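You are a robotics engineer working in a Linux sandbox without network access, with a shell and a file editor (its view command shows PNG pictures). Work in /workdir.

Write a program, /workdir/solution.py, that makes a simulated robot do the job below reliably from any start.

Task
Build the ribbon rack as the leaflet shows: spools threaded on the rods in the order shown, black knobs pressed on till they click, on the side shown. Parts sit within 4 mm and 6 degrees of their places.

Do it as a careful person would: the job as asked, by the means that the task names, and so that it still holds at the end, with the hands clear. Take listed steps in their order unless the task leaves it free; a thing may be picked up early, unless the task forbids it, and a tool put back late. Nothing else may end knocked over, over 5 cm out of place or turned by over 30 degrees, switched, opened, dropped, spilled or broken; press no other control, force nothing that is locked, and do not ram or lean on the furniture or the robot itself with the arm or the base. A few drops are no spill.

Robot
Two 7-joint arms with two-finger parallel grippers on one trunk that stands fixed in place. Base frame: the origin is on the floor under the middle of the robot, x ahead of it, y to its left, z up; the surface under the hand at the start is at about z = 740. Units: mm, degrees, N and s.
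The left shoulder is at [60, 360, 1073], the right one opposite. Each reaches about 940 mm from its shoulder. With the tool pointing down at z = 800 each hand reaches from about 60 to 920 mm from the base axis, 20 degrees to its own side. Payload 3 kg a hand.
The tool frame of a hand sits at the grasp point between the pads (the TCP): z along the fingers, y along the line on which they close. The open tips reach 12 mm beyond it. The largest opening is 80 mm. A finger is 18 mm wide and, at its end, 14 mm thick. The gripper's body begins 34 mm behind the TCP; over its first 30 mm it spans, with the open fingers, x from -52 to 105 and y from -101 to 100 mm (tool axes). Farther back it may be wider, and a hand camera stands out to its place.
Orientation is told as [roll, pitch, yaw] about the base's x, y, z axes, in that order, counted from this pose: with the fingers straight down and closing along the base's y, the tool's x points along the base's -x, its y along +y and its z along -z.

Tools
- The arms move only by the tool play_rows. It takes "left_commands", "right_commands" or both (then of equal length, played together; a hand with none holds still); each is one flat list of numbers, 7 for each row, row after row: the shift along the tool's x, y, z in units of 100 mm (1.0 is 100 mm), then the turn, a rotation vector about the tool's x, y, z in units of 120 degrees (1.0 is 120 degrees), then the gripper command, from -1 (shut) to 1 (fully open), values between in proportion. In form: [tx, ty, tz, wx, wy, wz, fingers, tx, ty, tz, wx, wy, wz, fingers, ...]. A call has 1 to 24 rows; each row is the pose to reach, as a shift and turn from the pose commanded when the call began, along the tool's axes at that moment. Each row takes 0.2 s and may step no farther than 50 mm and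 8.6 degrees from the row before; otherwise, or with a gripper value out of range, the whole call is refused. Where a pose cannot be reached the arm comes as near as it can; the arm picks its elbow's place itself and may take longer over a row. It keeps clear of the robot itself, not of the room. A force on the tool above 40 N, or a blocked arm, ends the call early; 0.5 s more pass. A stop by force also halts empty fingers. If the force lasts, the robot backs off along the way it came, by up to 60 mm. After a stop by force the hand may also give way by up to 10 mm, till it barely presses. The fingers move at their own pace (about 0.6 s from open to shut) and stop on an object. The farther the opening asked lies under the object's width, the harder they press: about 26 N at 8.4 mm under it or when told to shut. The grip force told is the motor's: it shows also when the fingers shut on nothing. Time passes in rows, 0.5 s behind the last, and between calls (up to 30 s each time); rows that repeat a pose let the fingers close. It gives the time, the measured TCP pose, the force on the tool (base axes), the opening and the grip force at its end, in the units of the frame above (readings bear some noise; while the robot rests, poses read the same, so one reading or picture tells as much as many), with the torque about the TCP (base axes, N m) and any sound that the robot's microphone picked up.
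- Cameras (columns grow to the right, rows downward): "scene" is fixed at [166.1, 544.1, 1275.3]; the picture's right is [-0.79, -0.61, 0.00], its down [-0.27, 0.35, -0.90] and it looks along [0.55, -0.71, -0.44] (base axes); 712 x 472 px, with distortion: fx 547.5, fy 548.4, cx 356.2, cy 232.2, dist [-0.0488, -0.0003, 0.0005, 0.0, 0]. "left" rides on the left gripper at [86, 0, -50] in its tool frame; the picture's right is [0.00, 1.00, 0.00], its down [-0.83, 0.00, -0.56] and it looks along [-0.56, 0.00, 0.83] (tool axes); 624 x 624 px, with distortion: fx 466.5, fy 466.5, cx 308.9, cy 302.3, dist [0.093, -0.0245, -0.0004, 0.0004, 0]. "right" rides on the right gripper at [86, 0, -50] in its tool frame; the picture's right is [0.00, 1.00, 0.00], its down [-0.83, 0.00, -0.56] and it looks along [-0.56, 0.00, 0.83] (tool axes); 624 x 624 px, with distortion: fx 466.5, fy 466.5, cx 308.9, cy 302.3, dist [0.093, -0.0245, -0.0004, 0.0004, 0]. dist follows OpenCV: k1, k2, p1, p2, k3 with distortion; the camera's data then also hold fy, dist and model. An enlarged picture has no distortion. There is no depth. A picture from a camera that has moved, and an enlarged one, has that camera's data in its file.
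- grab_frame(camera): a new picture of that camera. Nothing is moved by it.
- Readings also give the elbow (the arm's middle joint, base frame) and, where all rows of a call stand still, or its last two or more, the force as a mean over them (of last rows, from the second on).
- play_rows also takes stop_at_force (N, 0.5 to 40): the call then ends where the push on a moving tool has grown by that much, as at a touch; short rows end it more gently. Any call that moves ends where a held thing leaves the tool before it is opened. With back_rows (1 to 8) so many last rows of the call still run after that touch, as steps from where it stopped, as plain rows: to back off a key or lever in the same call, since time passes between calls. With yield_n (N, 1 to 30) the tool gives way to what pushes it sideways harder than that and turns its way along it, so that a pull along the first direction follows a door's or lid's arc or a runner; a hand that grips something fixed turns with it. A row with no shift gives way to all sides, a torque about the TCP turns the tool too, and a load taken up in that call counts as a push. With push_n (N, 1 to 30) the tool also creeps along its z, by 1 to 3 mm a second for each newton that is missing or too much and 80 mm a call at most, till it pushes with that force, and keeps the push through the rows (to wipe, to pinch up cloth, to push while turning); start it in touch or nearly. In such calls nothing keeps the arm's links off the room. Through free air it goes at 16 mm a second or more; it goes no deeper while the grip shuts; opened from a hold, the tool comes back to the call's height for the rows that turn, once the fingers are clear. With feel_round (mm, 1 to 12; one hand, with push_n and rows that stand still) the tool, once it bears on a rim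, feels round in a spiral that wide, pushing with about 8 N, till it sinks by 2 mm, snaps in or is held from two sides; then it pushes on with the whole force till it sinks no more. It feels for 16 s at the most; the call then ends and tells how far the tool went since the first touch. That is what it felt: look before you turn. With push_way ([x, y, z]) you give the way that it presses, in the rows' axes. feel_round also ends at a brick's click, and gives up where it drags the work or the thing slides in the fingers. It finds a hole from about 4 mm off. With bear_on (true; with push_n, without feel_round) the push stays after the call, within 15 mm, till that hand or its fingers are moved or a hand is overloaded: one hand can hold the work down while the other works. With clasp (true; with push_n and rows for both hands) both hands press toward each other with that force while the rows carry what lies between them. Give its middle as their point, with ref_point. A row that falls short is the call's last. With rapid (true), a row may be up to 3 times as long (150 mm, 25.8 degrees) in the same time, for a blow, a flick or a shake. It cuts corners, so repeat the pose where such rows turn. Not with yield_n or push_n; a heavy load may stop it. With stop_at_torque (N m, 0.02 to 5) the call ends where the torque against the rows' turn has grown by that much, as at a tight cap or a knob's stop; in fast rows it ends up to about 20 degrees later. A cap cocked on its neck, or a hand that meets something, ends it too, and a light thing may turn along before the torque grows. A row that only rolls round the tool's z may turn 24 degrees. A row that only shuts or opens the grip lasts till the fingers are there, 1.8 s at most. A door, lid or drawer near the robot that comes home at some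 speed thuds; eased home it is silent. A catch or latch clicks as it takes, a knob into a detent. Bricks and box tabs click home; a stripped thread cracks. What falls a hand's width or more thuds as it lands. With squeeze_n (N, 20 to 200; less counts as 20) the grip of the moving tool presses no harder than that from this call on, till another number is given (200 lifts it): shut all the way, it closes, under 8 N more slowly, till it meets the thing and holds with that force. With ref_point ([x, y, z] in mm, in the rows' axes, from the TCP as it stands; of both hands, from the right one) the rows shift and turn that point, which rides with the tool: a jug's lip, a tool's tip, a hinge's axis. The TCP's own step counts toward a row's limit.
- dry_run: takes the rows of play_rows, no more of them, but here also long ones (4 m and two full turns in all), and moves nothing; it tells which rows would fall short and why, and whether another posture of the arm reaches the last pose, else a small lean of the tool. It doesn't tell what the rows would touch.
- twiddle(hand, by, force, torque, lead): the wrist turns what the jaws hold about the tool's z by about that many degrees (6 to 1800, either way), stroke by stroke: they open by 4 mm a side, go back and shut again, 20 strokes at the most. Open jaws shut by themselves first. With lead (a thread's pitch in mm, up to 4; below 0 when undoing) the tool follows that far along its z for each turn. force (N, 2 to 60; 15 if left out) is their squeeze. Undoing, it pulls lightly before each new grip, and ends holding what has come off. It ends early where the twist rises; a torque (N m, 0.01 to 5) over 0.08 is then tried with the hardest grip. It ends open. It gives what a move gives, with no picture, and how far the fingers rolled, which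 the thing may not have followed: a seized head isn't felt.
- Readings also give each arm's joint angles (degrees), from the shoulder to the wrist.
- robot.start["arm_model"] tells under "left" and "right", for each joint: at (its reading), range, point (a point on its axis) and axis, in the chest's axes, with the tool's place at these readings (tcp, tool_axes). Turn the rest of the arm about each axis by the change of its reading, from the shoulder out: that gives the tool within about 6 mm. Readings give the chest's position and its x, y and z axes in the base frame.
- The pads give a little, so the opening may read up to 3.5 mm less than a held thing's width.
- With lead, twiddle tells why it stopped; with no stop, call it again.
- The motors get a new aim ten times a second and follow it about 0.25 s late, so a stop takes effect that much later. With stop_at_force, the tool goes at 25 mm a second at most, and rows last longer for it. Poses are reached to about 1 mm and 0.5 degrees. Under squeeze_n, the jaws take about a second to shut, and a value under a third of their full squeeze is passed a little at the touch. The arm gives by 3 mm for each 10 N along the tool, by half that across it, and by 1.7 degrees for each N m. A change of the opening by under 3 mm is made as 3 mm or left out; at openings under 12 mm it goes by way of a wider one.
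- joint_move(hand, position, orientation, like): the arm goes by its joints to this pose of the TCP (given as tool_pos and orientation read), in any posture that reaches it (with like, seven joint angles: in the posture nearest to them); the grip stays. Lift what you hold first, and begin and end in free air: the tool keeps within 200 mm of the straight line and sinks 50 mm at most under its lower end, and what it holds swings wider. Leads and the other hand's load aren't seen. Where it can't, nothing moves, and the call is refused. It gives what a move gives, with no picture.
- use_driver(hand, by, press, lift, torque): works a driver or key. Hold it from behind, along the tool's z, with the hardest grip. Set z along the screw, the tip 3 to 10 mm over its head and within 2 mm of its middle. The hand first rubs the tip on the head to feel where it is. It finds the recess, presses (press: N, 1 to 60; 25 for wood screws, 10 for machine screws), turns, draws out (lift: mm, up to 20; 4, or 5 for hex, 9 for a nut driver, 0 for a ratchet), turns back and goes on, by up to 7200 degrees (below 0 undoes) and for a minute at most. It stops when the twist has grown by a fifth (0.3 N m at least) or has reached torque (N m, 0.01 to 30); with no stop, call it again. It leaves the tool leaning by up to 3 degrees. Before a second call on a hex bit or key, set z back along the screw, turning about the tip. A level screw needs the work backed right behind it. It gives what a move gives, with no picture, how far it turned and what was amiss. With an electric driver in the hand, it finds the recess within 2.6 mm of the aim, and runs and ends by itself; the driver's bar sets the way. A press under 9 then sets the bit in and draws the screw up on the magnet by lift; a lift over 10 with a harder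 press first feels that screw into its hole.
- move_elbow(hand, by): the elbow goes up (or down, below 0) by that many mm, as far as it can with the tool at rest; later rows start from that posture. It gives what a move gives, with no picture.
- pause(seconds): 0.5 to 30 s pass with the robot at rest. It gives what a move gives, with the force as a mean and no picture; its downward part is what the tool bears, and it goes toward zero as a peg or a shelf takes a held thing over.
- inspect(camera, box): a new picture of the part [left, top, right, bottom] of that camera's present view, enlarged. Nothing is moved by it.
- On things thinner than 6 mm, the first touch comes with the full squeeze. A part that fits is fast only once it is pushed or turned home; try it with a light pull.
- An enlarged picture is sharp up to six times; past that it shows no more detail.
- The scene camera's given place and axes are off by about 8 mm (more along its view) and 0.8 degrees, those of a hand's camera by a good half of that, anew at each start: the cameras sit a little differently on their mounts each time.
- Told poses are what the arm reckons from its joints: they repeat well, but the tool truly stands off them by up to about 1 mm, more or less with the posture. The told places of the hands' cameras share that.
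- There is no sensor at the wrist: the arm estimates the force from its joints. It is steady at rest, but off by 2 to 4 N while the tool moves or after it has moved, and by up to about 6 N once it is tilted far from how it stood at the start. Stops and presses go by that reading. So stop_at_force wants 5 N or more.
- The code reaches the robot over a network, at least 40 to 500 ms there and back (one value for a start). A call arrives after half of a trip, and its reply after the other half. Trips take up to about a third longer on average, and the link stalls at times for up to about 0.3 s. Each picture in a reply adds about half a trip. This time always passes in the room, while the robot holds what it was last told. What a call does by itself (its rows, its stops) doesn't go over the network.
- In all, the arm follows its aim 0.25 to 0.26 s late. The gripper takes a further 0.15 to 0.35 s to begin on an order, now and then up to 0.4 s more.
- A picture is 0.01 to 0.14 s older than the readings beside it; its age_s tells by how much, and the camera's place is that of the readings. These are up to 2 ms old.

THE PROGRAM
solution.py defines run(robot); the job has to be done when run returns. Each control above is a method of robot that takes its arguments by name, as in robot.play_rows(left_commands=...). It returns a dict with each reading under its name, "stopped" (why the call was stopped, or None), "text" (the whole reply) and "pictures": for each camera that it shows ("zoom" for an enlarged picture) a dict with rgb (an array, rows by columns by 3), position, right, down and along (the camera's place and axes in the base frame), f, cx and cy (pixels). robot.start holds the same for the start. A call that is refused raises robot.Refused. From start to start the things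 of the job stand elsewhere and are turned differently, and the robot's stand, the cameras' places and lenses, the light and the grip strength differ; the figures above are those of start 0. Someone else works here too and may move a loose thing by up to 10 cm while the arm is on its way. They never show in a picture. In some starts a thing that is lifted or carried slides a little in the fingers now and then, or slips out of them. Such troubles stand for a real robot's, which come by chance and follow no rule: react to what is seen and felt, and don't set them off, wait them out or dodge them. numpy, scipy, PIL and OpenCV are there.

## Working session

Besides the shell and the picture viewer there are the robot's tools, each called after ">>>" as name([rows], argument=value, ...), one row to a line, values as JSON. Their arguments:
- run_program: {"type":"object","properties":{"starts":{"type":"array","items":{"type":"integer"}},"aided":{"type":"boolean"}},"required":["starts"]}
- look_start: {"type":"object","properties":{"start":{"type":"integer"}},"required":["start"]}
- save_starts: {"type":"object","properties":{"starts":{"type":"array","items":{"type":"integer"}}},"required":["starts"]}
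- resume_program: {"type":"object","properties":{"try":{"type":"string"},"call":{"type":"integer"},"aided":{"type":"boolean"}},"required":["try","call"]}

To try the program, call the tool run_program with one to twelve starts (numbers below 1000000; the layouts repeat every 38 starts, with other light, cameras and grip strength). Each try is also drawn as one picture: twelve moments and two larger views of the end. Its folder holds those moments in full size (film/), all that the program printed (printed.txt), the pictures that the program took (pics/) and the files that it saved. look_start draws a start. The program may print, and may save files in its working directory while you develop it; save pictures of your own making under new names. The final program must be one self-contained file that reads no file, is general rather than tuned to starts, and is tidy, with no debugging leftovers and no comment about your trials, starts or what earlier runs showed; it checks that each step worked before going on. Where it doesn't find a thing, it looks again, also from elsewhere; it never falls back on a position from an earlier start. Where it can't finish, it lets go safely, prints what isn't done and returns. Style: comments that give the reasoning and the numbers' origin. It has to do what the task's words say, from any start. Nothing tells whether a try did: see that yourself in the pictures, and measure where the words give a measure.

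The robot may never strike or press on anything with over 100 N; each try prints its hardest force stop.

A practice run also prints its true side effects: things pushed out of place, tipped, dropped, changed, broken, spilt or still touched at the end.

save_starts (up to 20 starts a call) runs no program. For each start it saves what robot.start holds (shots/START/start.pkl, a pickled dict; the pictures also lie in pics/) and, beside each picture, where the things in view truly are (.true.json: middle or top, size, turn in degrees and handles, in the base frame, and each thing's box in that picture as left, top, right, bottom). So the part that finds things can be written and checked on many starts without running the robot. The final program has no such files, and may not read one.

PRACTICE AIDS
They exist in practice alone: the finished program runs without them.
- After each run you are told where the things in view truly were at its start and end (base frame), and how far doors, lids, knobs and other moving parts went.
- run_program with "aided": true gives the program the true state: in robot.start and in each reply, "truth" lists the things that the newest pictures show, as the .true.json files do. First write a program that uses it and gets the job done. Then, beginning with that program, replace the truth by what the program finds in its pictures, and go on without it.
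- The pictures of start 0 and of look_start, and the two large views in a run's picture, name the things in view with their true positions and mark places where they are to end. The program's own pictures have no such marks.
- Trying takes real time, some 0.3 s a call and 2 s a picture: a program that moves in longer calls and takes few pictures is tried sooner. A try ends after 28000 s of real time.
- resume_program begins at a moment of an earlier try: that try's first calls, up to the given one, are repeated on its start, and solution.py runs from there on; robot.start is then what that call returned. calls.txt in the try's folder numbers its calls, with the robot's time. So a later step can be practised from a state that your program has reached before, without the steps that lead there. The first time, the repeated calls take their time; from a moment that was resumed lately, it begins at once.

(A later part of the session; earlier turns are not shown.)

```bash
cd /workdir && cat src/p6_stock.py src/dev.py
```

```text
# --------------------------------------------------------------------------
# Keeping track of the parts
# --------------------------------------------------------------------------

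KIT = {'spool': 10, 'rail': 2, 'knob': 2}       # the small parts that lie about loose
GROUND = ('mat', 'bench')
# A label's colour over that of the card around it, which takes the light and the cast out.
LABELS = {'red': (0.88, 0.27, 0.36), 'orange': (1.07, 0.74, 0.47), 'yellow': (1.10, 1.14, 0.65),
          'green': (0.36, 0.83, 0.56), 'teal': (0.30, 0.93, 1.19), 'blue': (0.28, 0.46, 1.21),
          'purple': (0.52, 0.31, 1.09), 'pink': (1.11, 0.87, 1.35), 'white': (1.16, 1.34, 1.77),
          'black': (0.20, 0.22, 0.28)}
# How far from where it was seen a part may be taken up again, as x, y, z and turns about them.
# Spools and knobs may lean over the mat's edge.
SPREADS = {'base': (4, 4, 0.7, 0.2, 0.2, 2), 'rail': (9, 4, 1, 1, 1, 2),
           'spool': (4, 4, 2, 6, 6, 0.01), 'knob': (3, 3, 3, 4, 12, 0.01),
           'side': (2, 2, 1, 1, 0.3, 0.5), 'rod': (2, 2, 1, 1.5, 1.5, 0.01),
           'loaded rod': (3, 3, 3, 2, 2, 2), 'layout': (4, 4, 4, 0.4, 0.4, 1)}
# The share of edges borne out: a part in plain view has over 0.8, a look-alike up to 0.65.
SURE, LIKELY = 0.72, 0.55


def label_colour(view, spool):
    """The name of the colour on the face that the view shows."""
    face = 10 * np.sign(carry(inv(spool.at), view.pose[:3, 3])[2])
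    points = [carry(spool.at, ring(radius, face, 48)) for radius in (17, 25.4)]
    shown = view.shows(points[0]) & view.shows(points[1])
    if not shown.any():
        return None
    label, card = (view.colours(view.project(p[shown])[None])[0] for p in points)
    ratio = np.median((label + 5) / (card + 5), 0)
    log('    ratio', ratio)  #DBG
    return min(LABELS, key=lambda name: np.linalg.norm(np.log(ratio / LABELS[name])))


def looks_right(edges, least):
    """Are the edges there, and has the thing the colour of its kind?"""
    view, thing = edges.view, edges.thing
    if edges.support < least:
        return False
    shade = np.median(view.colours(edges.pixels[None] * 0.7 + edges.pixels.mean(0) * 0.3)[0], 0)
    if thing.kind == 'knob':
        return shade.max() < 0.6 * np.median(view.image)
    if thing.kind == 'rail':
        # Wooden, and unlike a strip of the bench it does not run on beyond its ends.
        top = view.colour(carry(thing.at, [(x, 0, 20) for x in range(-70, 71, 10)]))
        ends = [carry(thing.at, [(end * 72, 0, 20), (end * 90, 0, 20)]) for end in (1, -1)]
        steps = [np.log((view.colour(end[:1]) + 10) / (view.colour(end[1:]) + 10))
                 for end in ends if view.shows(end).all()]
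        return top[0] > 1.05 * top[2] and all(np.linalg.norm(step) > 0.15 for step in steps)
    return True


def resting(kind, point, yaw):
    """The pose of a part that lies level with its middle over the point; a side stands."""
    T = flat_pose(*point, yaw)
    if kind == 'knob':      # its flange is smaller than its head, so the axis dips toward that
        return T @ shift(z=11.7) @ turn('y', 92.5) @ shift(z=-KNOB_LENGTH / 2)
    if kind == 'loaded rod':
        return T @ shift(z=SPOOL_RADIUS) @ turn('y', 90) @ shift(z=-LOADED_LENGTH / 2)
    return T @ shift(z=SPOOL_HEIGHT / 2 * (kind == 'spool'))


class Stock(Ways):
    """Finds the parts and keeps their places up to date."""

    def __init__(self, robot):
        super().__init__(robot)
        self.mat = self.base = None
        self.rods = []
        self.built_in = dict.fromkeys(KIT, 0)      # parts that went into a loaded rod

    def named(self, name):
        return [part for part in self.parts if part.name == name]

    def loose(self, name):
        return [part for part in self.named(name) if not part.carrier]

    def lose(self, part):
        if part.kind in KIT and part in self.parts:
            self.parts.remove(part)

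    def of_kind(self, kind):
        return [part for part in self.parts if part.kind == kind]

    def in_the_way(self):
        """What may hide something from a camera."""
        return self.parts + [thing for thing in self.furniture if thing.kind in ('stand', 'holder')]

    def level_at(self, point):
        """The height of the mat, or of the bench beside it."""
        x, y, _ = carry(inv(self.mat.at), point)
        return MAT_Z if MAT_X[0] < x < MAT_X[1] and MAT_Y[0] < y < MAT_Y[1] else BENCH_Z

    def rest(self, edges, others):
        """One view tells height poorly, so a loose part that nearly lies flat is taken to."""
        part = edges.thing
        if part.kind not in (*KIT, 'side') or part.carrier:
            return edges
        point, up = np.r_[part.middle[:2], self.level_at(part.middle)], part.at[:3, 2]
        if part.kind == 'side' and clearance(point[None] + (0, 0, 9), 0, [self.base]) < 0:
            point[2] += SLOT_FLOOR
        flat = Thing(part.kind, resting(part.kind, point, heading(up)))
        if part.kind == 'knob' and abs(up[2]) > 0.7:
            flat.at = axis_pose(np.add(point, (0, 0, KNOB_LENGTH * (up[2] < 0))), Z_AXIS * up[2])
        if (angle_between(up, flat.at[:3, 2]) > (12 if part.kind == 'knob' else 5)
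                or abs(flat.middle[2] - part.middle[2]) > 6):
            return edges
        righting = Rotation.align_vectors([flat.at[:3, 2]], [up])[0].as_matrix()
        twin = Thing(part.kind, pose(righting @ part.at[:3, :3], flat.at[:3, 3]))
        rested = fit(twin, edges.view, [other for other in others if other is not part],
                     (3, 3, 0.1, 0.1, 0.1, 3), shift(*twin.middle))
        if rested.support < edges.support - 0.2:
            return edges
        part.at, rested.thing = twin.at, part
        return rested

    def spot(self, view, kind):
        """Parts of this kind that the view shows and that are not known yet, as matched edges."""
        known = self.in_the_way()
        if kind == 'spool':
            guesses = [[T] for T in Plan(view, MAT_Z + 20).likely_places(kind, 10, [0], 12)]
        elif kind == 'knob':
            guesses = []
            for spot in Plan(view, MAT_Z + 10, known).dark_spots():
                x, y, _ = carry(inv(self.mat.at), spot)
                if BENCH_FRONT - 10 < x < MAT_X[1] and abs(y) < MAT_Y[1] + 30 and len(guesses) < 8:
                    p = [*spot[:2], self.level_at(spot)]
                    guesses.append([resting(kind, p, yaw) for yaw in range(0, 360, 30)]
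                                   + [shift(*p), raised(shift(*p), KNOB_LENGTH) @ turn('x', 180)])
        else:
            plan = Plan(view, MAT_Z + 20, known)
            guesses = [[T] for T in plan.likely_places(kind, 20, np.arange(-90, 90, 2.5), 6)]
        found = []
        for poses in guesses:
            if self.is_taken(Thing(kind, poses[0]), found):
                continue
            edges = self.rest(max((fit(Thing(kind, T), view, known, SPREADS[kind]) for T in poses),
                                  key=lambda edges: edges.support), known)
            log('   spot', kind, edges.thing.middle.round(1), 'support', round(edges.support, 2), 'share', round(edges.share, 2), looks_right(edges, SURE))  #DBG
            if edges.share > 0.6 and looks_right(edges, SURE) and not self.is_taken(edges.thing, found):
                found.append(edges)
        return found

    def is_taken(self, thing, found):
        """Would the thing lie in another, or off the bench?"""
        others = self.in_the_way() + [edges.thing for edges in found]
        x, y, _ = carry(inv(self.mat.at), thing.middle)
        return (not (BENCH_FRONT - 15 < x < 190 and abs(y) < 560)
                or clearance(thing.middle[None], 0, others) < 3)

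    def confirm(self, part, view, spread=None, frame=None):
        """Refit a part: True if it is there, False if it is gone, None if the view cannot tell."""
        before = part.at
        edges = fit(part, view, self.in_the_way(), spread or SPREADS[part.kind], frame)
        edges = self.rest(edges, self.in_the_way())
        there = looks_right(edges, LIKELY) and (part.kind != 'spool' or label_colour(view, part) == part.name)
        log('   confirm', part.name, 'support', round(edges.support, 2), 'share', round(edges.share, 2), there, 'moved', untwist(inv(before) @ part.at).round(1), 'at', part.middle.round(1))  #DBG
        if not there or len(edges.points) < 30:
            part.at = before
            return False if edges.share > 0.6 else None
        return True

    def take_stock(self, view, *but):
        """Strike off the loose parts that are gone from their places, and add those that are new."""
        for part in list(self.parts):
            if part.kind in KIT and not part.carrier and part in self.things(*but):
                if Edges(view, part, self.in_the_way()).share > 0.8 and not self.confirm(part, view):
                    self.parts.remove(part)
        for kind in KIT:
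            if self.missing(kind):
                for edges in self.spot(view, kind)[:self.missing(kind)]:
                    if kind == 'spool':
                        edges.thing.name = label_colour(view, edges.thing)
                        if self.named(edges.thing.name):
                            continue
                    self.parts.append(edges.thing)
                    log('   found', edges.thing.name, edges.thing.middle.round(1), round(heading(edges.thing.at[:3, 2 if kind == 'knob' else 0]), 1))  #DBG

    def missing(self, kind):
        return KIT[kind] - len(self.of_kind(kind)) - self.built_in[kind]

    # ---- the first look round

    def find_mat(self, view):
        """Place the mat by its edges, holders and stands, and with it the room."""
        places = Plan(view, MAT_Z + 6).likely_places('layout', 6, np.arange(-5, 5.5, 1), 4)
        fits = [fit(Thing('layout', T), view, [], SPREADS['layout']) for T in places]
        best = max(fits, key=lambda edges: edges.support * min(edges.share, 0.4), default=None)
        log('   mat', np.round([(e.support, e.share) for e in fits], 2).tolist())  #DBG
        if best is None or best.support < 0.5 or best.share < 0.25:
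            return False
        M = flat_pose(*best.thing.at[:2, 3], MAT_Z, heading(best.thing.at[:3, 0]))
        self.mat = Thing('mat', M)
        self.furniture = ([self.mat] + [Thing(kind, M) for kind in ('bench', 'room', 'cloths')]
                          + [Thing('stand', M @ shift(y=y)) for y in STANDS]
                          + [Thing('holder', M @ shift(x, y)) for x, y in HOLDERS])
        self.base = Thing('base', M @ shift(x=-20))
        self.rods = [Thing('rod', M @ shift(x, y)) for x, y in HOLDERS]
        self.parts = [self.base, *self.rods] + [Thing('side', M @ shift(y=y)) for y in STANDS]
        for arm in self.arms:
            arm.parked = arm.posture_over(M[1, 3] + 420 * arm.outward)
        return True

    def find_base(self, view, ahead):
        """Find the base, with what is built on it; of its two like ends, take that lying ahead."""
        base, before, found = self.base, self.base.at, []
        others = [thing for thing in self.in_the_way() if base not in (thing, thing.carrier)]
        plan = Plan(view, MAT_Z + BASE_TOP, others)
        for base.at in plan.likely_places('base', BASE_TOP, ahead + np.arange(-90, 90, 2.5), 6):
            edges = fit(base, view, self.in_the_way(), SPREADS['base'])
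            log('   spot base', base.middle.round(1), round(heading(base.at[:3, 0]), 1), 'support', round(edges.support, 2), 'share', round(edges.share, 2))  #DBG
            if edges.share > 0.25 and edges.support > 0.65:
                found.append((edges.support, base.at))
        base.at = max(found, key=lambda pair: pair[0], default=(0, before))[1]
        return bool(found)

    def look_for_base(self, view):
        ahead = heading(self.base.at[:3, 0])
        views = (arm.look() for arm in self.arms if not arm.held
                 for poses in self.viewpoints(arm)[:3] if self.go_to(arm, poses))
        if not any(self.find_base(view, ahead) for view in itertools.chain([view], views)):
            raise Trouble('the base is nowhere to be seen')

    def calibrate(self, arm, views):
        """Find how the camera sits on the hand: each spool must lie at one place in all views."""
        spools, matches = [], []
        for view in views:
            for edges in self.spot(view, 'spool'):
                name = edges.thing.name = label_colour(view, edges.thing)
                same = [spool for spool in spools if spool.name == name
                        and np.linalg.norm(spool.middle - edges.thing.middle) < 25]
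                spools += [] if same else [edges.thing]
                # Keep the matched points where they are on the spool as it was first seen.
                edges.thing = (same or [edges.thing])[0]
                matches.append(edges)
        for _ in range(2):
            guesses = []
            for spool in spools:
                flat = angle_between(spool.at[:3, 2], Z_AXIS) < 3
                if flat:
                    spool.at = shift(*spool.middle[:2], MAT_Z + 10)
                guesses.append(Guess(spool, (9, 9, 0.5, 0.3, 0.3, 0.01) if flat else (9, 9, 5, 5, 5, 0.01)))
            adjust(guesses, matches, arm)
            log('  calibrated', arm.side, arm.mount, [round(float(np.median(np.abs(e.misses))), 2) for e in matches])  #DBG
            # A spool that was moved between two views does not fit, and is left out.
            matches = [edges for edges in matches if np.median(np.abs(edges.misses)) < 1]
        return len(matches) - len({edges.thing for edges in matches}) >= 4

    def viewpoints(self, arm):
        """Poses that show the middle of the mat, and the arm's own half from several sides."""
        side = arm.outward
        return [[camera_pose(carry(self.mat.at, (x - back, side * y, 0)), distance, side * yaw, slant)
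                 for back in (0, 30, 60)]
                for x, y, distance, yaw, slant in ((-135, 20, 390, 0, 20), (-80, 270, 350, 0, 24),
                                                   (-70, 270, 330, -50, 30), (-70, 270, 320, 60, 30),
                                                   (-100, 280, 230, 20, 20))]

    def first_look(self):
        """Find the mat, set up both cameras and take stock."""
        left, right = self.arms
        for arm, x, y in ((left, 640, -40), (right, 640, -40), (left, 660, 60), (right, 660, -140)):
            if self.go_to(arm, [camera_pose(np.array([x, y, MAT_Z]), 410, 0, 20)]):
                if self.find_mat(arm.look()):
                    break
        else:
            raise Trouble('the mat with the kit is nowhere to be seen')
        views = {}
        for arm in (arm, self.other(arm)):
            views[arm] = [arm.look() for poses in self.viewpoints(arm) if self.go_to(arm, poses)]
            if not self.calibrate(arm, views[arm]):
                raise Trouble(f'the {arm.side} camera sees too few spools to be set up')
        self.find_mat(views[arm][0])
        # The rack is built with its tall end to the back or, on a crosswise base, to the right.
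        if not any(self.find_base(view, -45) for arm in self.arms for view in views[arm]):
            raise Trouble('the base is nowhere to be seen')
        for pair in itertools.zip_longest(views[left], views[right]):
            for view in filter(None, pair):
                self.take_stock(view)

    def view_of(self, point, distance, yaws, first):
        """A picture of a point from aslant, along one of these headings, by either arm."""
        poses = [camera_pose(point, distance, yaw, slant) for slant in (45, 35) for yaw in yaws]
        for arm in (first, self.other(first)):
            if not arm.held and self.go_to(arm, poses):
                return arm.look()
        raise Trouble('no camera gets a view of the work')

    def look_round(self, kind, first=None):
        """Look over the whole mat again, till no part of this kind is missing."""
        for arm in sorted(self.arms, key=lambda arm: arm is not first):
            for poses in self.viewpoints(arm):
                if kind in KIT and self.missing(kind) and self.go_to(arm, poses):
                    self.take_stock(arm.look())


import pickle as _pk, os as _os, time as _time
np.set_printoptions(precision=2, suppress=True, linewidth=200)
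_LOG = [None]
def log(*a):
    if _LOG[0] is None: _LOG[0] = open('log.txt', 'a', buffering=1) if 'runs' in _os.getcwd() else False
    print(*a, file=_LOG[0] or None)
def extras(r):
    ex = {k: v for k, v in r.items() if not k.startswith(('left_', 'right_', 'chest', 'left joints', 'right joints')) and k not in ('t', 'text', 'truth', 'pictures') and v is not None and not k.startswith('stopped in')}
    if 'stopped' in ex: ex['stopped'] = ex['stopped'][:110]
    return ex or ''

def draw(view, matches, scale=1, crop=False):
    from PIL import Image, ImageDraw
    im = np.clip(view.image, 0, 255); im = (im / 255) ** 0.75 * 255
    im = Image.fromarray(im.astype(np.uint8)); im = im.resize((im.width * scale, im.height * scale), Image.BICUBIC); d = ImageDraw.Draw(im)
    allp = []
    for e in matches:
        if not len(e.points): continue
        ok = (e.weights > 0.5) & (np.abs(e.misses) < 1.5)
        for p, g in zip((e.pixels + 0.5) * scale, ok):
            d.rectangle([p[0] - .7, p[1] - .7, p[0] + .7, p[1] + .7], fill=(0, 255, 0) if g else (255, 0, 255))
        p = (e.pixels.mean(0) + .5) * scale; allp.append(e.pixels * scale)
        d.text(tuple(p), f'{e.thing.name[:6]} {e.support:.2f}', fill=(255, 255, 0), stroke_width=1, stroke_fill=(0, 0, 0), font_size=13)
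    if crop and allp:
        P = np.vstack(allp); c = (P.min(0) + P.max(0)) / 2; h = (P.max(0) - P.min(0)).max() / 2 + 20
        im = im.crop((int(c[0] - h), int(c[1] - h), int(c[0] + h), int(c[1] + h)))
    return im

_N = [0]
def save_view(arm, reply):
    _N[0] += 1; _TRUTH[0] = reply.get('truth')
    c = dict(reply['pictures']['zoom']); c['rgb'] = cv2.imencode('.png', np.asarray(c['rgb']))[1]
    c.update(tool=arm.tool, gap=arm.gap, side=arm.side, mount=arm.mount.copy(), truth=reply.get('truth'), call=_PRE[0] + getattr(arm.robot.robot, '_n', 0) - 1,
             reading={k: v for k, v in reply.items() if k not in ('pictures', 'truth')}, held=arm.held and (arm.held.kind, arm.held.name, arm.in_hand))
    _pk.dump(c, open(f'v{_N[0]:03d}.pkl', 'wb'))
    d = untwist(arm.tool @ inv(arm.aim)); log(f'  view v{_N[0]:03d} call', c['call'], 'seen-aim', (arm.tool[:3, 3] - arm.aim[:3, 3]).round(2), d[3:].round(2))
class FakeArm:
    def __init__(s, side): s.mount = np.zeros(6); s.side = side; s.held = None
def load_view(f, arms=None):
    c = _pk.load(open(f, 'rb')); c['rgb'] = cv2.imdecode(c['rgb'], 1)
    arm = FakeArm(c['side']) if arms is None else arms.setdefault(c['side'], FakeArm(c['side']))
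    if arms is None: arm.mount = c['mount']
    arm.tool, arm.gap = c['tool'], c['gap']
    v = View(arm, c); v.raw = c
    return v

_PRE = [0]
def checkpoint(w, name):
    link = w.robot; n = w.ncalls = _PRE[0] + link.robot._n - 1
    w.robot = None
    for a in w.arms: a.robot = None; a.reading = {k: v for k, v in a.reading.items() if k != 'pictures'}
    _pk.dump(_plain(w), open(f'state_{name}.pkl', 'wb'))
    w.robot = link
    for a in w.arms: a.robot = link
    log('CHECKPOINT', name, 'call', n, 't', max(a.reading['t'] for a in w.arms), 'clock', round(_time.time() - _T0))
_T0 = _time.time()
def _plain(w):
    import io
    class P(_pk.Pickler):
        def persistent_id(s, o):
            return o.__name__ if isinstance(o, type) and o.__name__ in globals() and o.__module__ == __name__ else None
    b = io.BytesIO(); P(b).dump(w.__dict__); return b.getvalue()
def restore(cls, robot, path, pre=None):
    import io
    class U(_pk.Unpickler):
        def persistent_load(s, n): return globals()[n]
    w = cls.__new__(cls); w.__dict__.update(U(io.BytesIO(_pk.load(open(path, 'rb')))).load()); w.robot = robot = robot and Link(robot)
    _PRE[0] = pre or getattr(w, 'ncalls', 0)
    for a in w.arms:
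        a.robot = robot
        if not hasattr(a, 'aim'): a.aim = a.tool
    return w
_TRUTH = [None]
def truth_of(arm, word):
    return [(t['name'][-9:], t['centre'], t['yaw'], t['tilt']) for t in _TRUTH[0] or [] if any(x in t['name'] for x in word.split())]
def go_on(robot, path, first, last=99, pre=None):
    w = restore(Builder, robot, path, pre)
    for k, (name, step, args) in enumerate(w.steps(), 1):
        if first < k <= last:
            w.persist(step, *args); checkpoint(w, k)
    return w
```

```bash
cd /workdir && cat src/p7_handling.py
```

```text
# --------------------------------------------------------------------------
# Grips
# --------------------------------------------------------------------------

# tool: the hand's pose in the part's frame; width: the part's, between the pads.
Grip = namedtuple('Grip', 'cost tool opening width')
AWKWARD = 7.5       # a grip's cost; plain ones cost under 4, those at the edge of reach up to 7


def tip_depth(lean):
    """How far the fingertips' lowest corner lies under the TCP."""
    return 12 * np.cos(np.radians(lean)) + 9 * abs(np.sin(np.radians(lean)))


def side_grips():
    """Over the side's centre of gravity, on solid wood, with the palm clear of its tall end."""
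    return [Grip(abs(lean) / 15, hand_pose((13, 0, 93), 0, lean), 34, 12)
            for lean in (0, 10, 20, -10, -20, -30)]


def rail_grips():
    """Best taken toward its end under the camera, which then shows whether it has slid.

    The fingertips stay 2 mm above the mat.  The other grips only serve to get a rail out of
    a tight place: by its top edge beside a stand, near an end, or with the hand keeled over.
    """
    grips = []
    for x, lean, keel, (opening, tips) in itertools.product(
            (-12, 0, -28, 15, 30, -50, 50, -68, 68), (0, 14, 26, -15, -30, -42), (0, 12, -12),
            ((28, 2), (20, 2), (24, 14.2))):
        makeshift = (tips > 2) + (keel != 0) + (abs(x) > 30)
        cost = abs(lean) / 20 + abs(x + 12) / 20 + 3 * (x > 0) + (opening < 26)
        height = tips + tip_depth(lean) + abs(keel) / 12 * (1.5 + opening / 10)
        if not (keel and lean not in (0, -30)):
            tool = shift(z=height) @ turn('x', keel) @ hand_pose((x, 0, 0), 0, lean)
            grips.append(Grip(cost + AWKWARD * makeshift, tool, opening, 12))
    return grips


def spool_grips():
    """Across the rim, the fingertips 2.5 mm above its lower face.

    The steep leans turn a spool that has landed on its edge flat again.
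    """
    return [Grip(abs(lean) / 25 + (opening < 70) + 3 * (abs(lean) > 30),
                 hand_pose((0, 0, tip_depth(lean) - 7.5), 90, lean), opening, 2 * SPOOL_RADIUS)
            for lean in (0, 12, 22, -15, -30, -45, -60, -75) for opening in (74, 65)]


def knob_grips():
    """Across the head, as deep as the ground allows, from any angle to the knob's axis.

    A lying knob has to be turned upright; at 50 degrees both ends of the way share that turn.
    """
    return [Grip(abs(abs(angle) - 50) / 40 + (angle < 0) + (opening < 36) + (depth - 2.5) / 8,
                 shift(z=8) @ turn('z', 90) @ turn('y', -angle) @ shift(z=-depth), opening, 24)
            for angle in range(-170, 181, 10) for opening in (40, 32) for depth in (2.5, 4.5, 6.5)]


def rod_grips():
    """By the knob's head, aslant, with the fingertips 3 mm short of the rack's side."""
    return [Grip(abs(angle - 55) / 20,
                 hand_pose((0, 0, LOADED_LENGTH - 12 + tip_depth(angle)), 90, 0) @ shift(x=3)
                 @ turn('y', -angle), 38, 24) for angle in (35, 45, 55, 62)]


GRIPS = {kind: sorted(grips(), key=lambda grip: grip.cost) for kind, grips in (
    ('side', side_grips), ('rail', rail_grips), ('spool', spool_grips), ('knob', knob_grips),
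    ('loaded rod', rod_grips))}


def likenesses(kind, at, rolls=(0,)):
    """The poses that a part at this one cannot be told from; a grip serves at each of them.

    Grips on round parts close along x, so on a lying part x is kept level, or rolled as given.
    """
    if kind in ('side', 'rail'):
        return [at] if kind == 'side' else [at, at @ turn('z', 180)]
    upright = abs(at[2, 2]) > 0.7
    spins = range(0, 360, 15) if upright else [roll + half for roll in rolls for half in (0, 180)]
    axes = [at[:3, 2]]
    if kind == 'spool':
        axes = [at[:3, 2] * np.sign(at[2, 2])] if upright else [at[:3, 2], -at[:3, 2]]
    return [axis_pose(at[:3, 3], axis) @ turn('z', spin) for axis in axes for spin in spins]


# --------------------------------------------------------------------------
# Picking up and putting down
# --------------------------------------------------------------------------

HOVER = 75.0        # this far back from a grip, the camera looks right at it
CLOSE = 40.0        # and from here the fingertips are still above the parts that lie flat
LIFT = 35.0         # clears a stand, a holder and the parts that lie flat
TOUCH = 10.0        # N; well over what the arm's force reading errs by while it moves
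TRIES = 6

# Postures at a part: drawn back along the fingers, and lifted straight up.
Station = namedtuple('Station', 'cost back above')
Choice = namedtuple('Choice', 'cost part at arm grip station')


def blend(start, goal, share):
    return start @ twist(share * untwist(inv(start) @ goal))


class Handling(Stock):
    """Chooses grips, and carries parts without losing track of how they lie in the fingers."""

    def hand_gap(self, part, tool, opening, ends):
        """The hand's least gap to other things, up to 15 mm, on straight ways from a grip."""
        rest = [thing for thing in self.things(part) if thing.kind not in GROUND]
        gap = 15.0
        for share, end in itertools.product((0, 0.2, 0.4, 0.7, 1), ends):
            if gap > 0:
                gap = min(gap, hand_clearance(blend(tool, end, share), opening, rest))
        return gap

    def station(self, arm, part, at, grip, rise):
        """Can the arm grip the part at this pose, coming along the fingers, and lift it?"""
        tool, things = at @ grip.tool, self.things(part)
        ends = tool @ shift(z=-HOVER), raised(tool, rise)
        ground = [thing for thing in things if thing.kind in GROUND]
        if (tool[2, 2] > 0.3
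                or hand_clearance(tool, grip.opening, ground + [Thing(part.kind, at)]) < 1.2):
            return None
        postures = list(arm.choices(tool, arm.joints, 3))
        gap = self.hand_gap(part, tool, grip.opening, ends) if postures else 0
        for joints in postures if gap > 2 else ():
            way = [joints] + [arm.follow(joints, end) for end in ends]
            if all(q is not None and self.arm_gap(arm, q, things, self.other(arm).parked) > 8
                   for q in way):
                cost = np.mean([arm.awkwardness(q) for q in way]) + 3 * (1 - gap / 15) ** 2
                return Station(cost, *way[1:])
        return None

    def best_place(self, arm, part, grip, places, rise):
        """The easiest of the places (cost, pose) for a part so held, as (cost, pose, station)."""
        best = (np.inf, None, None)
        for cost, place in sorted(places, key=lambda place: place[0]):
            for at in likenesses(part.kind, place, (0, 15, -15, 30, -30)):
                station = cost < best[0] - 0.3 and self.station(arm, part, at, grip, rise)
                if station and cost + station.cost < best[0]:
                    best = (cost + station.cost, at, station)
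        return best

    def best_grip(self, part, places, rise):
        """The easiest way to take the part to one of the places."""
        best = Choice(np.inf, part, None, None, None, None)
        poses = likenesses(part.kind, part.at)
        for grip, arm in itertools.product(GRIPS[part.kind], self.arms):
            if grip.cost < best.cost - 0.3:
                stations = [(self.station(arm, part, at, grip, LIFT), at) for at in poses]
                station, at = min(stations, key=lambda pair: pair[0].cost if pair[0] else np.inf)
                if station and grip.cost + station.cost < best.cost:
                    placing = self.best_place(arm, part, grip, places, rise)[0]
                    if grip.cost + station.cost + placing < best.cost:
                        best = Choice(grip.cost + station.cost + placing, part, at, arm, grip,
                                      station)
        return best

    def pick(self, choice):
        """Take a part and lift it."""
        _, part, part.at, arm, grip, station = choice
        log('pick', part.name, arm.side, 'cost', round(choice.cost, 1), untwist(grip.tool).round(), grip.opening, 'tool z', (part.at @ grip.tool)[:3, 2].round(2), 't', arm.reading['t'])  #DBG
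        self.park(self.other(arm))
        if abs(arm.gap - grip.opening) > 3:
            arm.set_fingers(grip.opening)
        self.travel(arm, station.back)
        # Someone may move things at any time, so look on arrival and again just short of the part.
        for back in (CLOSE, 0):
            view, planned = arm.look(), part.at @ grip.tool
            if not self.confirm(part, view):
                self.lose(part)
                self.take_stock(view)
                raise Trouble(f'the {part.name} is not where it was')
            self.take_stock(view, part)
            tool = part.at @ grip.tool
            if (np.abs(untwist(inv(planned) @ tool)).max() > 10
                    or self.hand_gap(part, tool, grip.opening, [tool @ shift(z=-HOVER)]) < 0.5):
                raise Trouble(f'the {part.name} does not lie as it seemed to')
            if arm.play(tool @ shift(z=-back), step=25, stop_at_force=TOUCH, rest=1):
                arm.glide(tool @ shift(z=-HOVER))
                raise Trouble(f'the fingers met something on their way to the {part.name}')
        arm.in_hand = inv(arm.tool) @ part.at
        arm.set_fingers(0)
        # The pads give, so the opening reads up to 3.5 mm under the width.
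        if not -4.5 < arm.gap - grip.width < 1.5:
            arm.set_fingers(grip.opening)
            arm.glide(tool @ shift(z=-HOVER), step=15)
            raise Trouble(f'the fingers did not shut squarely on the {part.name}')
        arm.held, arm.grip, arm.held_gap = part, grip, arm.gap
        arm.glide(raised(arm.tool, LIFT), step=12)
        self.check_hold(arm, arm.look())

    def fetch(self, name, place, rise):
        """Get a loose part of this name into a hand that can take it to the place."""
        for arm in self.arms:
            if arm.held:
                return arm
        if not self.loose(name):
            self.look_round('spool' if name in LABELS else name)

        def worth(part):
            return self.best_grip(part, [(0, place)], rise)

        for last in (False, False, True):
            parts = self.loose(name)
            if name == 'side':      # the farther one would block the nearer one's stand
                parts = [min(parts, key=lambda side: np.linalg.norm(side.middle - place[:3, 3]))]
            choices = sorted(map(worth, parts), key=lambda choice: choice.cost)
            if not choices:
                raise Trouble(f'no {name} is to be seen')
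            best = choices[0]
            log('costs', [round(float(c.cost), 2) for c in choices])  #DBG
            # An awkward grip is a risk too, so lay the part better first if that helps much.
            if last or best.cost < AWKWARD or best.part.kind not in KIT or not any(
                    self.move_aside(choice.part, worth, best.cost - 3) for choice in choices):
                break
        if best.arm is None:
            raise OutOfReach(f'no grip takes the {name} to its place')
        self.pick(best)
        return best.arm

    def free_places(self, part, keep_out=()):
        """Where the part could lie on the mat, as (cost, pose), roomy places first."""
        around = [thing for thing in self.things(part) if thing.kind not in GROUND] + [*keep_out]
        skin, places = SKINS[part.kind][::3], []
        for x, y in itertools.product(range(-205, 60, 26), range(-338, 339, 26)):
            p = carry(self.mat.at, (x, y, 0))
            if clearance(p[None] + [0, 0, 10], 0, around) < 25:
                continue
            for yaw in range(0, *{'spool': (1, 1), 'rail': (180, 30)}.get(part.kind, (360, 45))):
                at = resting(part.kind, p, yaw)
                points = carry(at, skin)
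                gap = clearance(points, 0, around, 50)
                if gap > 10 and all(self.level_at(points[i]) == MAT_Z for i in
                                    (*points[:, :2].argmin(0), *points[:, :2].argmax(0))):
                    places.append((4 * (1 - gap / 50) + np.linalg.norm(p - part.middle) / 300, at))
        return sorted(places, key=lambda place: place[0])

    def move_aside(self, part, worth=None, limit=np.inf, keep_out=()):
        """Lay the part down elsewhere, if that brings its worth (a cost) under the limit."""
        before, places = part.at, []
        for cost, at in self.free_places(part, keep_out)[:60]:
            part.at = at
            later = worth(part).cost if worth else 0
            if later < limit:
                places.append((cost + later, at))
            if len(places) == 12:
                break
        part.at = before
        choice = self.best_grip(part, places, LIFT)
        log('aside', part.name, len(places), round(choice.cost, 2))  #DBG
        if choice.arm:
            self.pick(choice)
            self.put_down(choice.arm, places)
        return choice.arm is not None

    def put_down(self, arm, places):
        part, at = arm.held, self.bring(arm, places, LIFT)
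        view = arm.look()
        self.check_hold(arm, view)
        self.take_stock(view)
        if not self.station(arm, part, at, arm.grip._replace(tool=inv(arm.in_hand)), LIFT):
            raise Trouble(f'the place for the {part.name} is no longer free')
        self.hold_at(arm, raised(at, 10), step=15, stop_at_force=TOUCH)
        self.hold_at(arm, raised(at, -1.5), step=3, stop_at_force=TOUCH)
        self.let_go(arm)
        if not self.confirm(part, arm.look()):
            self.lose(part)

    def hold_at(self, arm, at, **options):
        """Move the held part to this pose; tells whether it met something on the way."""
        return arm.play(at @ inv(arm.in_hand), rest=1, **options)

    def check_hold(self, arm, view):
        """See how the part lies in the fingers now; it may have slid or turned on the pads."""
        part = arm.held
        before = view.tool @ arm.in_hand
        # The pads leave a part free to slide along the tool's x and z, and to turn about its y.
        spreads = (2, 0.7, 2, 0.5, 2, 0.5), (7, 0.7, 7, 1, 12, 1)
        if part.kind in ('side', 'rail'):      # a board seen edge-on does not show that
            spreads = [(0.02, 0.7, 0.02, 0.5, 0.02, 0.5)]
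        for spread in spreads:
            part.at = before
            edges = fit(part, view, [], spread, view.tool)
            log('   hold', part.name, 'support', round(edges.support, 2), 'share', round(edges.share, 2), 'moved', untwist(inv(view.tool) @ part.at @ inv(arm.in_hand)).round(2))  #DBG
            if edges.support > 0.5:
                arm.in_hand = inv(view.tool) @ part.at
                return
        part.at = before

    def watch(self, arm):
        """Have the other camera look at a held board's face, which shows how far it has slid."""
        part, other, base = arm.held, self.other(arm), self.base
        part.at, known = arm.tool @ arm.in_hand, base.at
        poses = [camera_pose(part.middle, 270, heading(arm.tool[:3, 1]) + half + aside, slant)
                 for aside in (0, 25, -25, 45, -45) for slant in (55, 45) for half in (0, 180)]
        if not self.go_to(other, poses, alone=False):
            return
        view, others = other.look(), self.in_the_way() + hand_things(arm.tool, arm.gap)
        # Each arm errs by about 1 mm, so tie this view to the rack as the holding arm saw it.
        if fit(base, view, others, (1.5, 1.5, 1.5, 0.2, 0.2, 0.4)).support > LIKELY:
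            view.tool = known @ inv(base.at) @ view.tool
        log('   watch base', untwist(inv(known) @ base.at).round(1))  #DBG
        base.at = known
        edges = fit(part, view, others, (4, 0.3, 4, 0.1, 3, 0.1), arm.tool)
        log('   WATCH', part.name, 'support', round(edges.support, 2), 'share', round(edges.share, 2), 'moved', untwist(inv(arm.tool) @ part.at @ inv(arm.in_hand)).round(2))  #DBG
        if edges.support > LIKELY:
            arm.in_hand = inv(arm.tool) @ part.at

    def bring(self, arm, places, rise):
        """Carry the held part to above the easiest of the places, and return its pose there."""
        grip = arm.grip._replace(tool=inv(arm.in_hand))
        _, at, station = self.best_place(arm, arm.held, grip, places, rise)
        if station is None:
            raise Trouble(f'as it lies in the fingers, the {arm.held.name} cannot reach its place')
        self.travel(arm, station.above)
        return at

    def let_go(self, arm):
        """Open the fingers as far as they were for the grip, and draw them back."""
        arm.held.at = arm.tool @ arm.in_hand
        arm.held = None
        arm.set_fingers(arm.grip.opening)
        arm.glide(arm.tool @ shift(z=-HOVER), step=15)

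    def recover(self, lay_down):
        """Get the hands clear after trouble, and give up the place of a part that fell."""
        for arm in self.arms:
            arm.wait(1.5)      # lets the fingers shut and a fallen part come to rest
            if arm.held and arm.gap < arm.held_gap - 5:
                self.lose(arm.held)
                arm.held = None
            self.get_clear(arm)
            if arm.held and lay_down:
                self.put_down(arm, self.free_places(arm.held)[:40])

    def persist(self, step, *args):
        """Repeat a step, which checks its own result, till it is done."""
        for attempt in range(TRIES):
            try:
                if attempt:      # a part that has failed twice gets a new grip
                    self.recover(lay_down=attempt % 2 == 0)
                return step(*args)
            except Trouble as trouble:
                print(f'Trouble: {trouble}.')
                log('TROUBLE', trouble)  #DBG
                last = trouble
        raise last
```

```bash
cd /workdir && cat src/p8_steps.py; cat build.py lg.sh off.py f3.py
```

```text
# --------------------------------------------------------------------------
# The leaflet's steps
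# --------------------------------------------------------------------------

# How far the rack may stand from where it was last seen, after being worked on.
NUDGED = (1.5, 1.5, 0.4, 0.1, 0.1, 0.5)
# The arms reach all of the rack only with the base's front edge drawn up to the rods' holders,
# which begin at -156 on the mat.
WORKING_EDGE = -152.0
FIRM = 32.0         # N; push fits take up to 25, and the force reading errs by some


class Builder(Handling):
    def height_left(self, arm, at):
        """How far the held part is above this pose."""
        return (arm.tool @ arm.in_hand)[2, 3] - at[2, 3]

    def sight_rack(self, arm):
        """See the held part and the rack in one picture, so that the arm's errors cancel."""
        view = arm.look()
        self.check_hold(arm, view)
        self.see_rack(view)

    def see_rack(self, view):
        base = self.base
        base.at = flat_pose(*base.at[:2, 3], MAT_Z, heading(base.at[:3, 0]))
        if not any(self.confirm(base, view, spread) is not False for spread in (NUDGED, None)):
            before = base.at
            self.look_for_base(view)
            if np.abs(untwist(inv(before) @ base.at)).max() > 3:
                raise Trouble('the base has been moved')

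    def inspect_fit(self, part, place, arm):
        """Look at the rack from aslant; the part counts as built in if it lies at its place."""
        ahead = heading(self.base.at[:3, 0])
        turns = (50, -50, 25, -25, 90, -90) if part.kind == 'side' else (0, 25, -25, 50, -50, 90)
        view = self.view_of(part.middle, 230, [ahead + a for a in turns], arm)
        self.see_rack(view)
        if not any(self.confirm(part, view, (size, size, size, size / 2, size / 2, size / 2))
                   for size in (2, 6)):
            self.lose(part)
            raise Trouble(f'the {part.name} is not where it was put')
        wanted = Thing(part.kind, self.base.at @ place)
        miss = np.linalg.norm(part.middle - wanted.middle)
        slant = max(angle_between(part.at[:3, k], wanted.at[:3, k])
                    for k in ((2,) if part.kind == 'loaded rod' else (0, 2)))
        log('FIT', part.name, round(miss, 1), round(slant, 1), untwist(inv(wanted.at) @ part.at).round(1), truth_of(arm, part.name[-3:]))  #DBG
        if miss > 3.2 or slant > 4.5:      # the task allows 4 mm and 6 degrees
            raise Trouble(f'the {part.name} has not gone home')
        part.join(self.base, inv(self.base.at) @ part.at)

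    # ---- steps 1 and 2

    def working_pose(self):
        """The base squared to the mat, the way it lies; it looks the same from both ends."""
        yaw = 90 * round(heading((inv(self.mat.at) @ self.base.at)[:3, 0]) / 90)
        return self.mat.at @ flat_pose(WORKING_EDGE + (87 if yaw % 180 else 102), 0, 0, yaw)

    def clear_working_place(self):
        """Move away what lies where the base is to go, or so near that no finger would fit."""
        swept = [Thing('base', blend(self.base.at, self.working_pose(), k / 2)) for k in range(3)]
        for part in [part for part in self.parts if part.kind in KIT and not part.carrier]:
            skin = carry(part.at, SKINS[part.kind])
            if part in self.parts and clearance(skin, 0, swept) < 22:
                self.move_aside(part, keep_out=swept)

    def fit_side(self, y):
        """A slot is only 1 mm longer than a side, so set one corner in first and then level it."""
        place = shift(0, y, SLOT_FLOOR)
        arm = self.fetch('side', self.base.at @ place, 50)
        side = arm.held
        self.bring(arm, [(0, self.base.at @ place)], 50)
        self.sight_rack(arm)

        def tipped(x, z, angle, across=0):
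            corner = self.base.at @ place @ shift(x - 90, across, z)
            return corner @ turn('y', -angle) @ shift(x=90)

        # The side's foot is tapered and forgives 2.3 mm across the slot.
        for attempt, across in enumerate((0, 0, 0, 3, -3)):
            self.hold_at(arm, tipped(3.5, 22, 3.5), step=20, stop_at_force=TOUCH)
            self.sight_rack(arm)
            if attempt in (1, 2):
                self.watch(arm)
            for way in ((3.5, 18, 3.5), (3.5, 8.5, 3.5), (-2, 8.5, 3.5), (-2, 8, 0), (0, -6, 0)):
                if self.hold_at(arm, tipped(*way, across), step=2, stop_at_force=TOUCH):
                    break
            left = self.height_left(arm, self.base.at @ place)
            log('SIDE left', across, way, round(left, 1))  #DBG
            if left < 5:      # on the slot's rim it would stand 14 high
                break
            arm.glide(raised(arm.tool, 24 - left), step=10)
        else:
            raise Trouble('the side does not go into its slot')
        self.slide_base(arm)
        self.let_go(arm)
        self.inspect_fit(side, place, arm)

    def slide_base(self, arm):
        """The side in its slot serves as a handle to bring the base to the working place."""
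        goal, held = self.working_pose(), inv(self.base.at) @ arm.tool
        if np.abs(untwist(inv(self.base.at) @ goal) * (1, 1, 0, 0, 0, 2)).max() > 4:
            stopped = arm.play(raised(goal @ held, 1), step=4, turn_step=1.5, rest=1,
                               stop_at_force=20)
            log('SLIDE', stopped, untwist(inv(goal) @ arm.tool @ inv(held)).round(1))  #DBG
            self.base.at = arm.tool @ inv(held)

    # ---- step 3

    def across_sides(self, place):
        """Move a place that spans the rack to suit the sides, which have play in their slots."""
        x, _, z = place[:3, 3]
        ends = [carry(side.place, (x, 0, z - SLOT_FLOOR)) for side in self.named('side')]
        right, left = sorted(ends, key=lambda end: end[1])
        middle = (left + right) / 2
        return flat_pose(*middle[:2], 0, heading(left - right) - 90) @ shift(x=-x) @ place

    def fit_rail(self, which):
        x, z = RAIL_PLACES[which]
        seat = self.base.at @ shift(x, 0, z) @ turn('z', 90)
        arm = self.fetch('rail', seat, 35)
        rail, place = arm.held, inv(self.base.at) @ self.bring(arm, [(0, seat)], 35)
        self.sight_rack(arm)
        # The bevels forgive 1.5 mm either way, so steps of 2 miss nothing.
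        for attempt, offset in enumerate([(0, 0), (0, 0), (0, 2), (0, -2), (2, 0), (-2, 0)]):
            if attempt < 2:
                self.hold_at(arm, raised(self.base.at @ place, 19), step=15, stop_at_force=TOUCH)
                self.sight_rack(arm)
            if attempt == 1:
                self.watch(arm)
            seat = self.base.at @ shift(*offset) @ self.across_sides(place)
            if not self.hold_at(arm, raised(seat, 12), step=10, stop_at_force=TOUCH):
                self.hold_at(arm, raised(seat, -8), step=2, stop_at_force=TOUCH)
            left = self.height_left(arm, seat)
            log('RAIL left', offset, round(left, 1))  #DBG
            if left < 2.5:      # caught on an edge it would stand 6 to 8 high
                break
            arm.glide(raised(arm.tool, 10), step=10)
        else:      # left alone it may yet drop in, or else it shows what is amiss
            self.hold_at(arm, self.base.at @ self.across_sides(place), step=2, stop_at_force=TOUCH)
        self.let_go(arm)
        self.inspect_fit(rail, place, arm)

    # ---- steps 4 and 5

    def lower_onto(self, arm, rod, place, above, below):
        """Lower the held part from above the rod's tip to just under its place on the rod."""
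        for count, offset in enumerate([(0, 0), (0, 0), (2.5, 0), (-2.5, 0), (0, 2.5), (0, -2.5)]):
            if count < 2:
                view = arm.look()
                self.check_hold(arm, view)
                self.confirm(rod, view, (1.5, 1.5, 0.7, 0.4, 0.4, 0.01))
            goal = rod.at @ shift(*offset) @ place
            self.hold_at(arm, raised(goal, above), step=20)
            self.hold_at(arm, raised(goal, -below), step=3, stop_at_force=7)
            left = self.height_left(arm, goal)
            log('ONTO', arm.held.name, offset, round(left, 1))  #DBG
            if left < 5:
                return
            arm.glide(raised(arm.tool, above + 10 - left), step=15)
        raise Trouble(f'the {arm.held.name} does not go on the rod')

    def see_on_rod(self, part, rod, place, arm):
        """Check that a part which was let go has come to lie at this place on the rod."""
        part.at, spread = rod.at @ place, (1.2, 1.2, 2, 1, 1, 0.01)
        if not (self.confirm(part, arm.look(), spread) or self.confirm(
                part, self.view_of(part.middle, 200, (0, 40, -40), arm), spread)):
            self.lose(part)
            raise Trouble(f'the {part.name} is not on the rod')
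        part.join(rod, place)

    def thread(self, colour, rod, count):
        """Slide a spool down the rod as far as the palm allows, and let it drop from there."""
        rests = KNOB_LENGTH + SPOOL_HEIGHT * (count + 0.5)
        low = max(ROD_LENGTH - 32, rests + 1)
        clear = ROD_LENGTH + 15 - low
        arm = self.fetch(colour, rod.at @ shift(z=low), clear + 40)
        spool = arm.held
        place = inv(rod.at) @ self.bring(arm, [(0, rod.at @ shift(z=low))], clear + 40)
        self.lower_onto(arm, rod, place, clear, 0)
        self.let_go(arm)
        self.see_on_rod(spool, rod, shift(z=rests), arm)

    def set_knob(self, rod):
        """The socket slides freely over the rod's last 11 mm, but for the very last one."""
        top = rod.at @ shift(z=LOADED_LENGTH) @ turn('x', 180)
        arm = self.fetch('knob', top, 35)
        knob, place = arm.held, inv(rod.at) @ self.bring(arm, [(0, top)], 35)
        self.robot.heard.clear()
        self.lower_onto(arm, rod, place, 15, 2)
        self.let_go(arm)
        self.see_on_rod(knob, rod, place, arm)

    def press_knob(self, rod):
        """Push with the shut fingertips, since a knob slides in the grip from about 18 N on."""
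        top = carry(rod.at, (0, 0, LOADED_LENGTH))
        poses = [hand_pose(top + (0, 0, 12 + CLOSE), yaw) for yaw in (0, 30, -30, 60, -60)]
        for arm in sorted(self.arms, key=lambda arm: np.linalg.norm(arm.tool[:3, 3] - top)):
            if not self.has_clicked() and self.go_to(arm, poses):
                arm.set_fingers(0)
                above = arm.aim
                arm.glide(above @ shift(z=CLOSE - 4), step=20, stop_at_force=TOUCH)
                # The arm gives by 3 mm for each 10 N.
                arm.play(above @ shift(z=CLOSE + 14), step=1, stop_at_force=FIRM)
                log('PRESS', arm.tool[2, 3] - 12 - top[2], arm.force, self.robot.heard)  #DBG
                arm.glide(above, step=20)
                break
        if not self.has_clicked():
            raise Trouble('the knob has not clicked')
        # From here on rod, spools and knob are one part.
        for part in [part for part in self.parts if part.carrier is rod]:
            self.parts.remove(part)
            self.built_in[part.kind] += 1
        rod.kind = rod.name = 'loaded rod'

    def has_clicked(self):
        return any(word in sound for sound in self.robot.heard for word in ('snap', 'click'))

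    def lay_rod(self, which):
        """The knob goes to the rack's right, which is its -y."""
        x, z = ROD_PLACES[which]
        notches = self.base.at @ shift(x, LOADED_LENGTH / 2, z) @ turn('x', 90)
        arm = self.fetch('loaded rod', notches, 75)
        rod, place = arm.held, inv(self.base.at) @ self.bring(arm, [(0, notches)], 75)
        # Straight from above, the lower rod's spools would pass the upper's by 4 mm only.
        for forward, height in ((6, 45), (1.5, 23), (0, -4)):
            self.sight_rack(arm)
            way = shift(-forward * (which == 'lower'), 0, height)
            stopped = self.hold_at(arm, self.base.at @ way @ self.across_sides(place),
                                   step=8 if height > 0 else 3, stop_at_force=7)
            log('ROD left', round(self.height_left(arm, self.base.at @ place), 1), stopped)  #DBG
            if stopped:
                break
        if self.height_left(arm, self.base.at @ place) > 9:
            raise Trouble('the rod has not found its notches')
        self.let_go(arm)
        self.inspect_fit(rod, place, arm)

    # ---- the whole job

    def steps(self):
        """The steps in the leaflet's order, as (what it is, method, arguments)."""
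        yield 'clearing the base', self.clear_working_place, ()
        # If the base lies crosswise, its right slot is the nearer one.
        for name, y in (('right', -SLOT_Y), ('left', SLOT_Y)):
            yield f'the {name} side', self.fit_side, (y,)
        for which in ('rear', 'front'):
            yield f'the {which} rail', self.fit_rail, (which,)
        for (which, colours), rod in zip(SPOOL_ORDER.items(), self.rods):
            for count, colour in enumerate(colours):
                yield f'the {colour} spool', self.thread, (colour, rod, count)
            yield f'setting the {which} knob on', self.set_knob, (rod,)
            yield f'pressing the {which} knob home', self.press_knob, (rod,)
            yield f'laying the {which} rod in', self.lay_rod, (which,)

    def finish(self):
        """Put down whatever is still held, and take both hands away from the work."""
        self.recover(lay_down=True)
        for arm in self.arms:
            self.park(arm)


def run(robot):
    builder = Builder(robot)
    left_to_do = ['the whole rack']
    try:
        builder.persist(builder.first_look)
        steps = list(builder.steps())
        left_to_do = [name for name, _, _ in steps]
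        for _, step, arguments in steps:
            builder.persist(step, *arguments)
            left_to_do.pop(0)
            checkpoint(builder, len(steps) - len(left_to_do))  #DBG
    except Trouble:
        print('Not done:', ', '.join(left_to_do) + '.')
    try:
        builder.persist(builder.finish)
    except Trouble:
        print('Not done: taking the hands away.')
import sys,glob,re
mode=sys.argv[1] if len(sys.argv)>1 else 'dev'
src=''.join(open(f).read() for f in sorted(glob.glob('/workdir/src/p*.py')))
dev=src+'\n'+open('/workdir/src/dev.py').read()
open('/workdir/lib.py','w').write(dev)
if mode=='final':
    out=''.join(l for l in src.splitlines(True) if not l.rstrip().endswith('#DBG')).rstrip()+'\n'
elif mode=='lib': sys.exit()
else: out=dev+''.join('\n'+open(f).read() for f in sys.argv[2:])
open('/workdir/solution.py','w').write(out)
#!/bin/bash
# lg.sh NNN [from] [to]
grep -vE "ratio|rows|swing (left|right)|fingers|  view|confirm (red|teal|blue|white|yellow|purple|pink|green|orange|black)|spot" runs/$1*/log.txt | sed -E 's/ +/ /g; s/support/s/; s/share/sh/' | cut -c1-${W:-150} | sed -n "${2:-1},${3:-200}p"
import json,pickle
from lib import *
class Fake:
    def __init__(s,st): s.start=st; s._n=0; s.Refused=ValueError
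def truths(s):
    th={}
    for c in ['scene','left','right']:
        for t in json.load(open(f'/workdir/shots/{s}/pics/000_{c}.true.json'))['things']:
            th[(t['name'],tuple(t['centre']))]=t
    return list(th.values())
def make(s):
    st=pickle.load(open(f'/workdir/shots/{s}/start.pkl','rb')); st.setdefault('stopped',None)
    w=Builder(Fake(st)); th=truths(s)
    sides=sorted([t for t in th if 'side' in t['name']],key=lambda t:-t['centre'][1])
    a,b=(np.array(t['centre']) for t in sides)
    M=flat_pose(*((a+b)/2)[:2],MAT_Z,heading(a-b)-90)
    w.mat=Thing('mat',M)
    w.furniture=([w.mat]+[Thing(k,M) for k in ('bench','room','cloths')]+[Thing('stand',M@shift(y=y)) for y in STANDS]+[Thing('holder',M@shift(x,y)) for x,y in HOLDERS])
    w.parts=([Thing('side',M@shift(y=y)) for y in STANDS]+[Thing('rod',M@shift(x,y)) for x,y in HOLDERS])
    for t in th:
        c=t['centre']
        if 'base' in t['name']:
            yaw=wrap(t['yaw']+90+45,180)-45
            yaw=yaw-180 if yaw>45 else yaw
            w.base=Thing('base',flat_pose(c[0],c[1],MAT_Z,yaw)); w.parts.append(w.base); w.rods=w.of_kind('rod'); w.true_yaw=t['yaw']
        if 'rail' in t['name']: w.parts.append(Thing('rail',flat_pose(c[0],c[1],c[2]-10,t['yaw'])))
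        if 'spool' in t['name']: w.parts.append(Thing('spool',shift(*c),t['name'].split()[1]))
    for arm in w.arms:
        arm.parked=arm.posture_over(M[1,3]+420*arm.outward)
        arm.reading=dict(arm.reading); arm.reading[arm.side+'_joint angles']=arm.parked.tolist()
    return w
if __name__=='__main__':
    for s in range(38):
        w=make(s); M=w.mat.at; B=inv(M)@w.base.at
        print(s,'M',M[:2,3].round(),round(heading(M[:3,0])),'base',B[:2,3].round(),round(heading(B[:3,0])),w.true_yaw,'rails',[((inv(M)@r.at)[:2,3].round().astype(int).tolist(),round(heading((inv(M)@r.at)[:3,0]))) for r in w.of_kind('rail')])
import sys,time,off
from lib import *
import lib
lib.log=lambda *a:None
for s in map(int,sys.argv[1:]):
    w=off.make(s); M=w.mat.at; out=[]; t0=time.process_time()
    def do(name,place,rise,on,pl=None):
        t=time.process_time()
        cs=sorted((w.best_grip(p,[(0,place)],rise) for p in (w.loose(name) if name!='side' else [min(w.loose(name),key=lambda q:np.linalg.norm(q.middle-place[:3,3]))])),key=lambda c:c.cost)
        if not cs: return
        c=cs[0]; (c.cost>4 or name in('side','rail')) and out.append(f'{name[:3]} {c.cost:.1f}{c.arm.side[0] if c.arm else ""}'+(f'({time.process_time()-t:.0f}s)' if time.process_time()-t>4 else ''))
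        c.part.join(on,inv(on.at)@(place if pl is None else pl)); return c
    do('side',w.base.at@shift(0,-SLOT_Y,4),50,w.base)
    w.base.at=w.working_pose(); B=w.base.at
    do('side',B@shift(0,SLOT_Y,4),50,w.base)
    for k in('rear','front'):
        x,z=RAIL_PLACES[k]; do('rail',B@shift(x,0,z)@turn('z',90),35,w.base)
    for (k,cols),rod in zip(SPOOL_ORDER.items(),w.rods):
        for i,c in enumerate(cols):
            rests=42+20*i; low=max(114,rests+1)
            do(c,rod.at@shift(z=low),161-low+40,rod,rod.at@shift(z=rests))
        w.parts=[p for p in w.parts if p.carrier is not rod]; rod.kind=rod.name='loaded rod'
        x,z=ROD_PLACES[k]; c=do('loaded rod',B@shift(x,83.5,z)@turn('x',90),75,w.base)
    print(s,' '.join(out),f'{time.process_time()-t0:.0f}s',flush=True)
```

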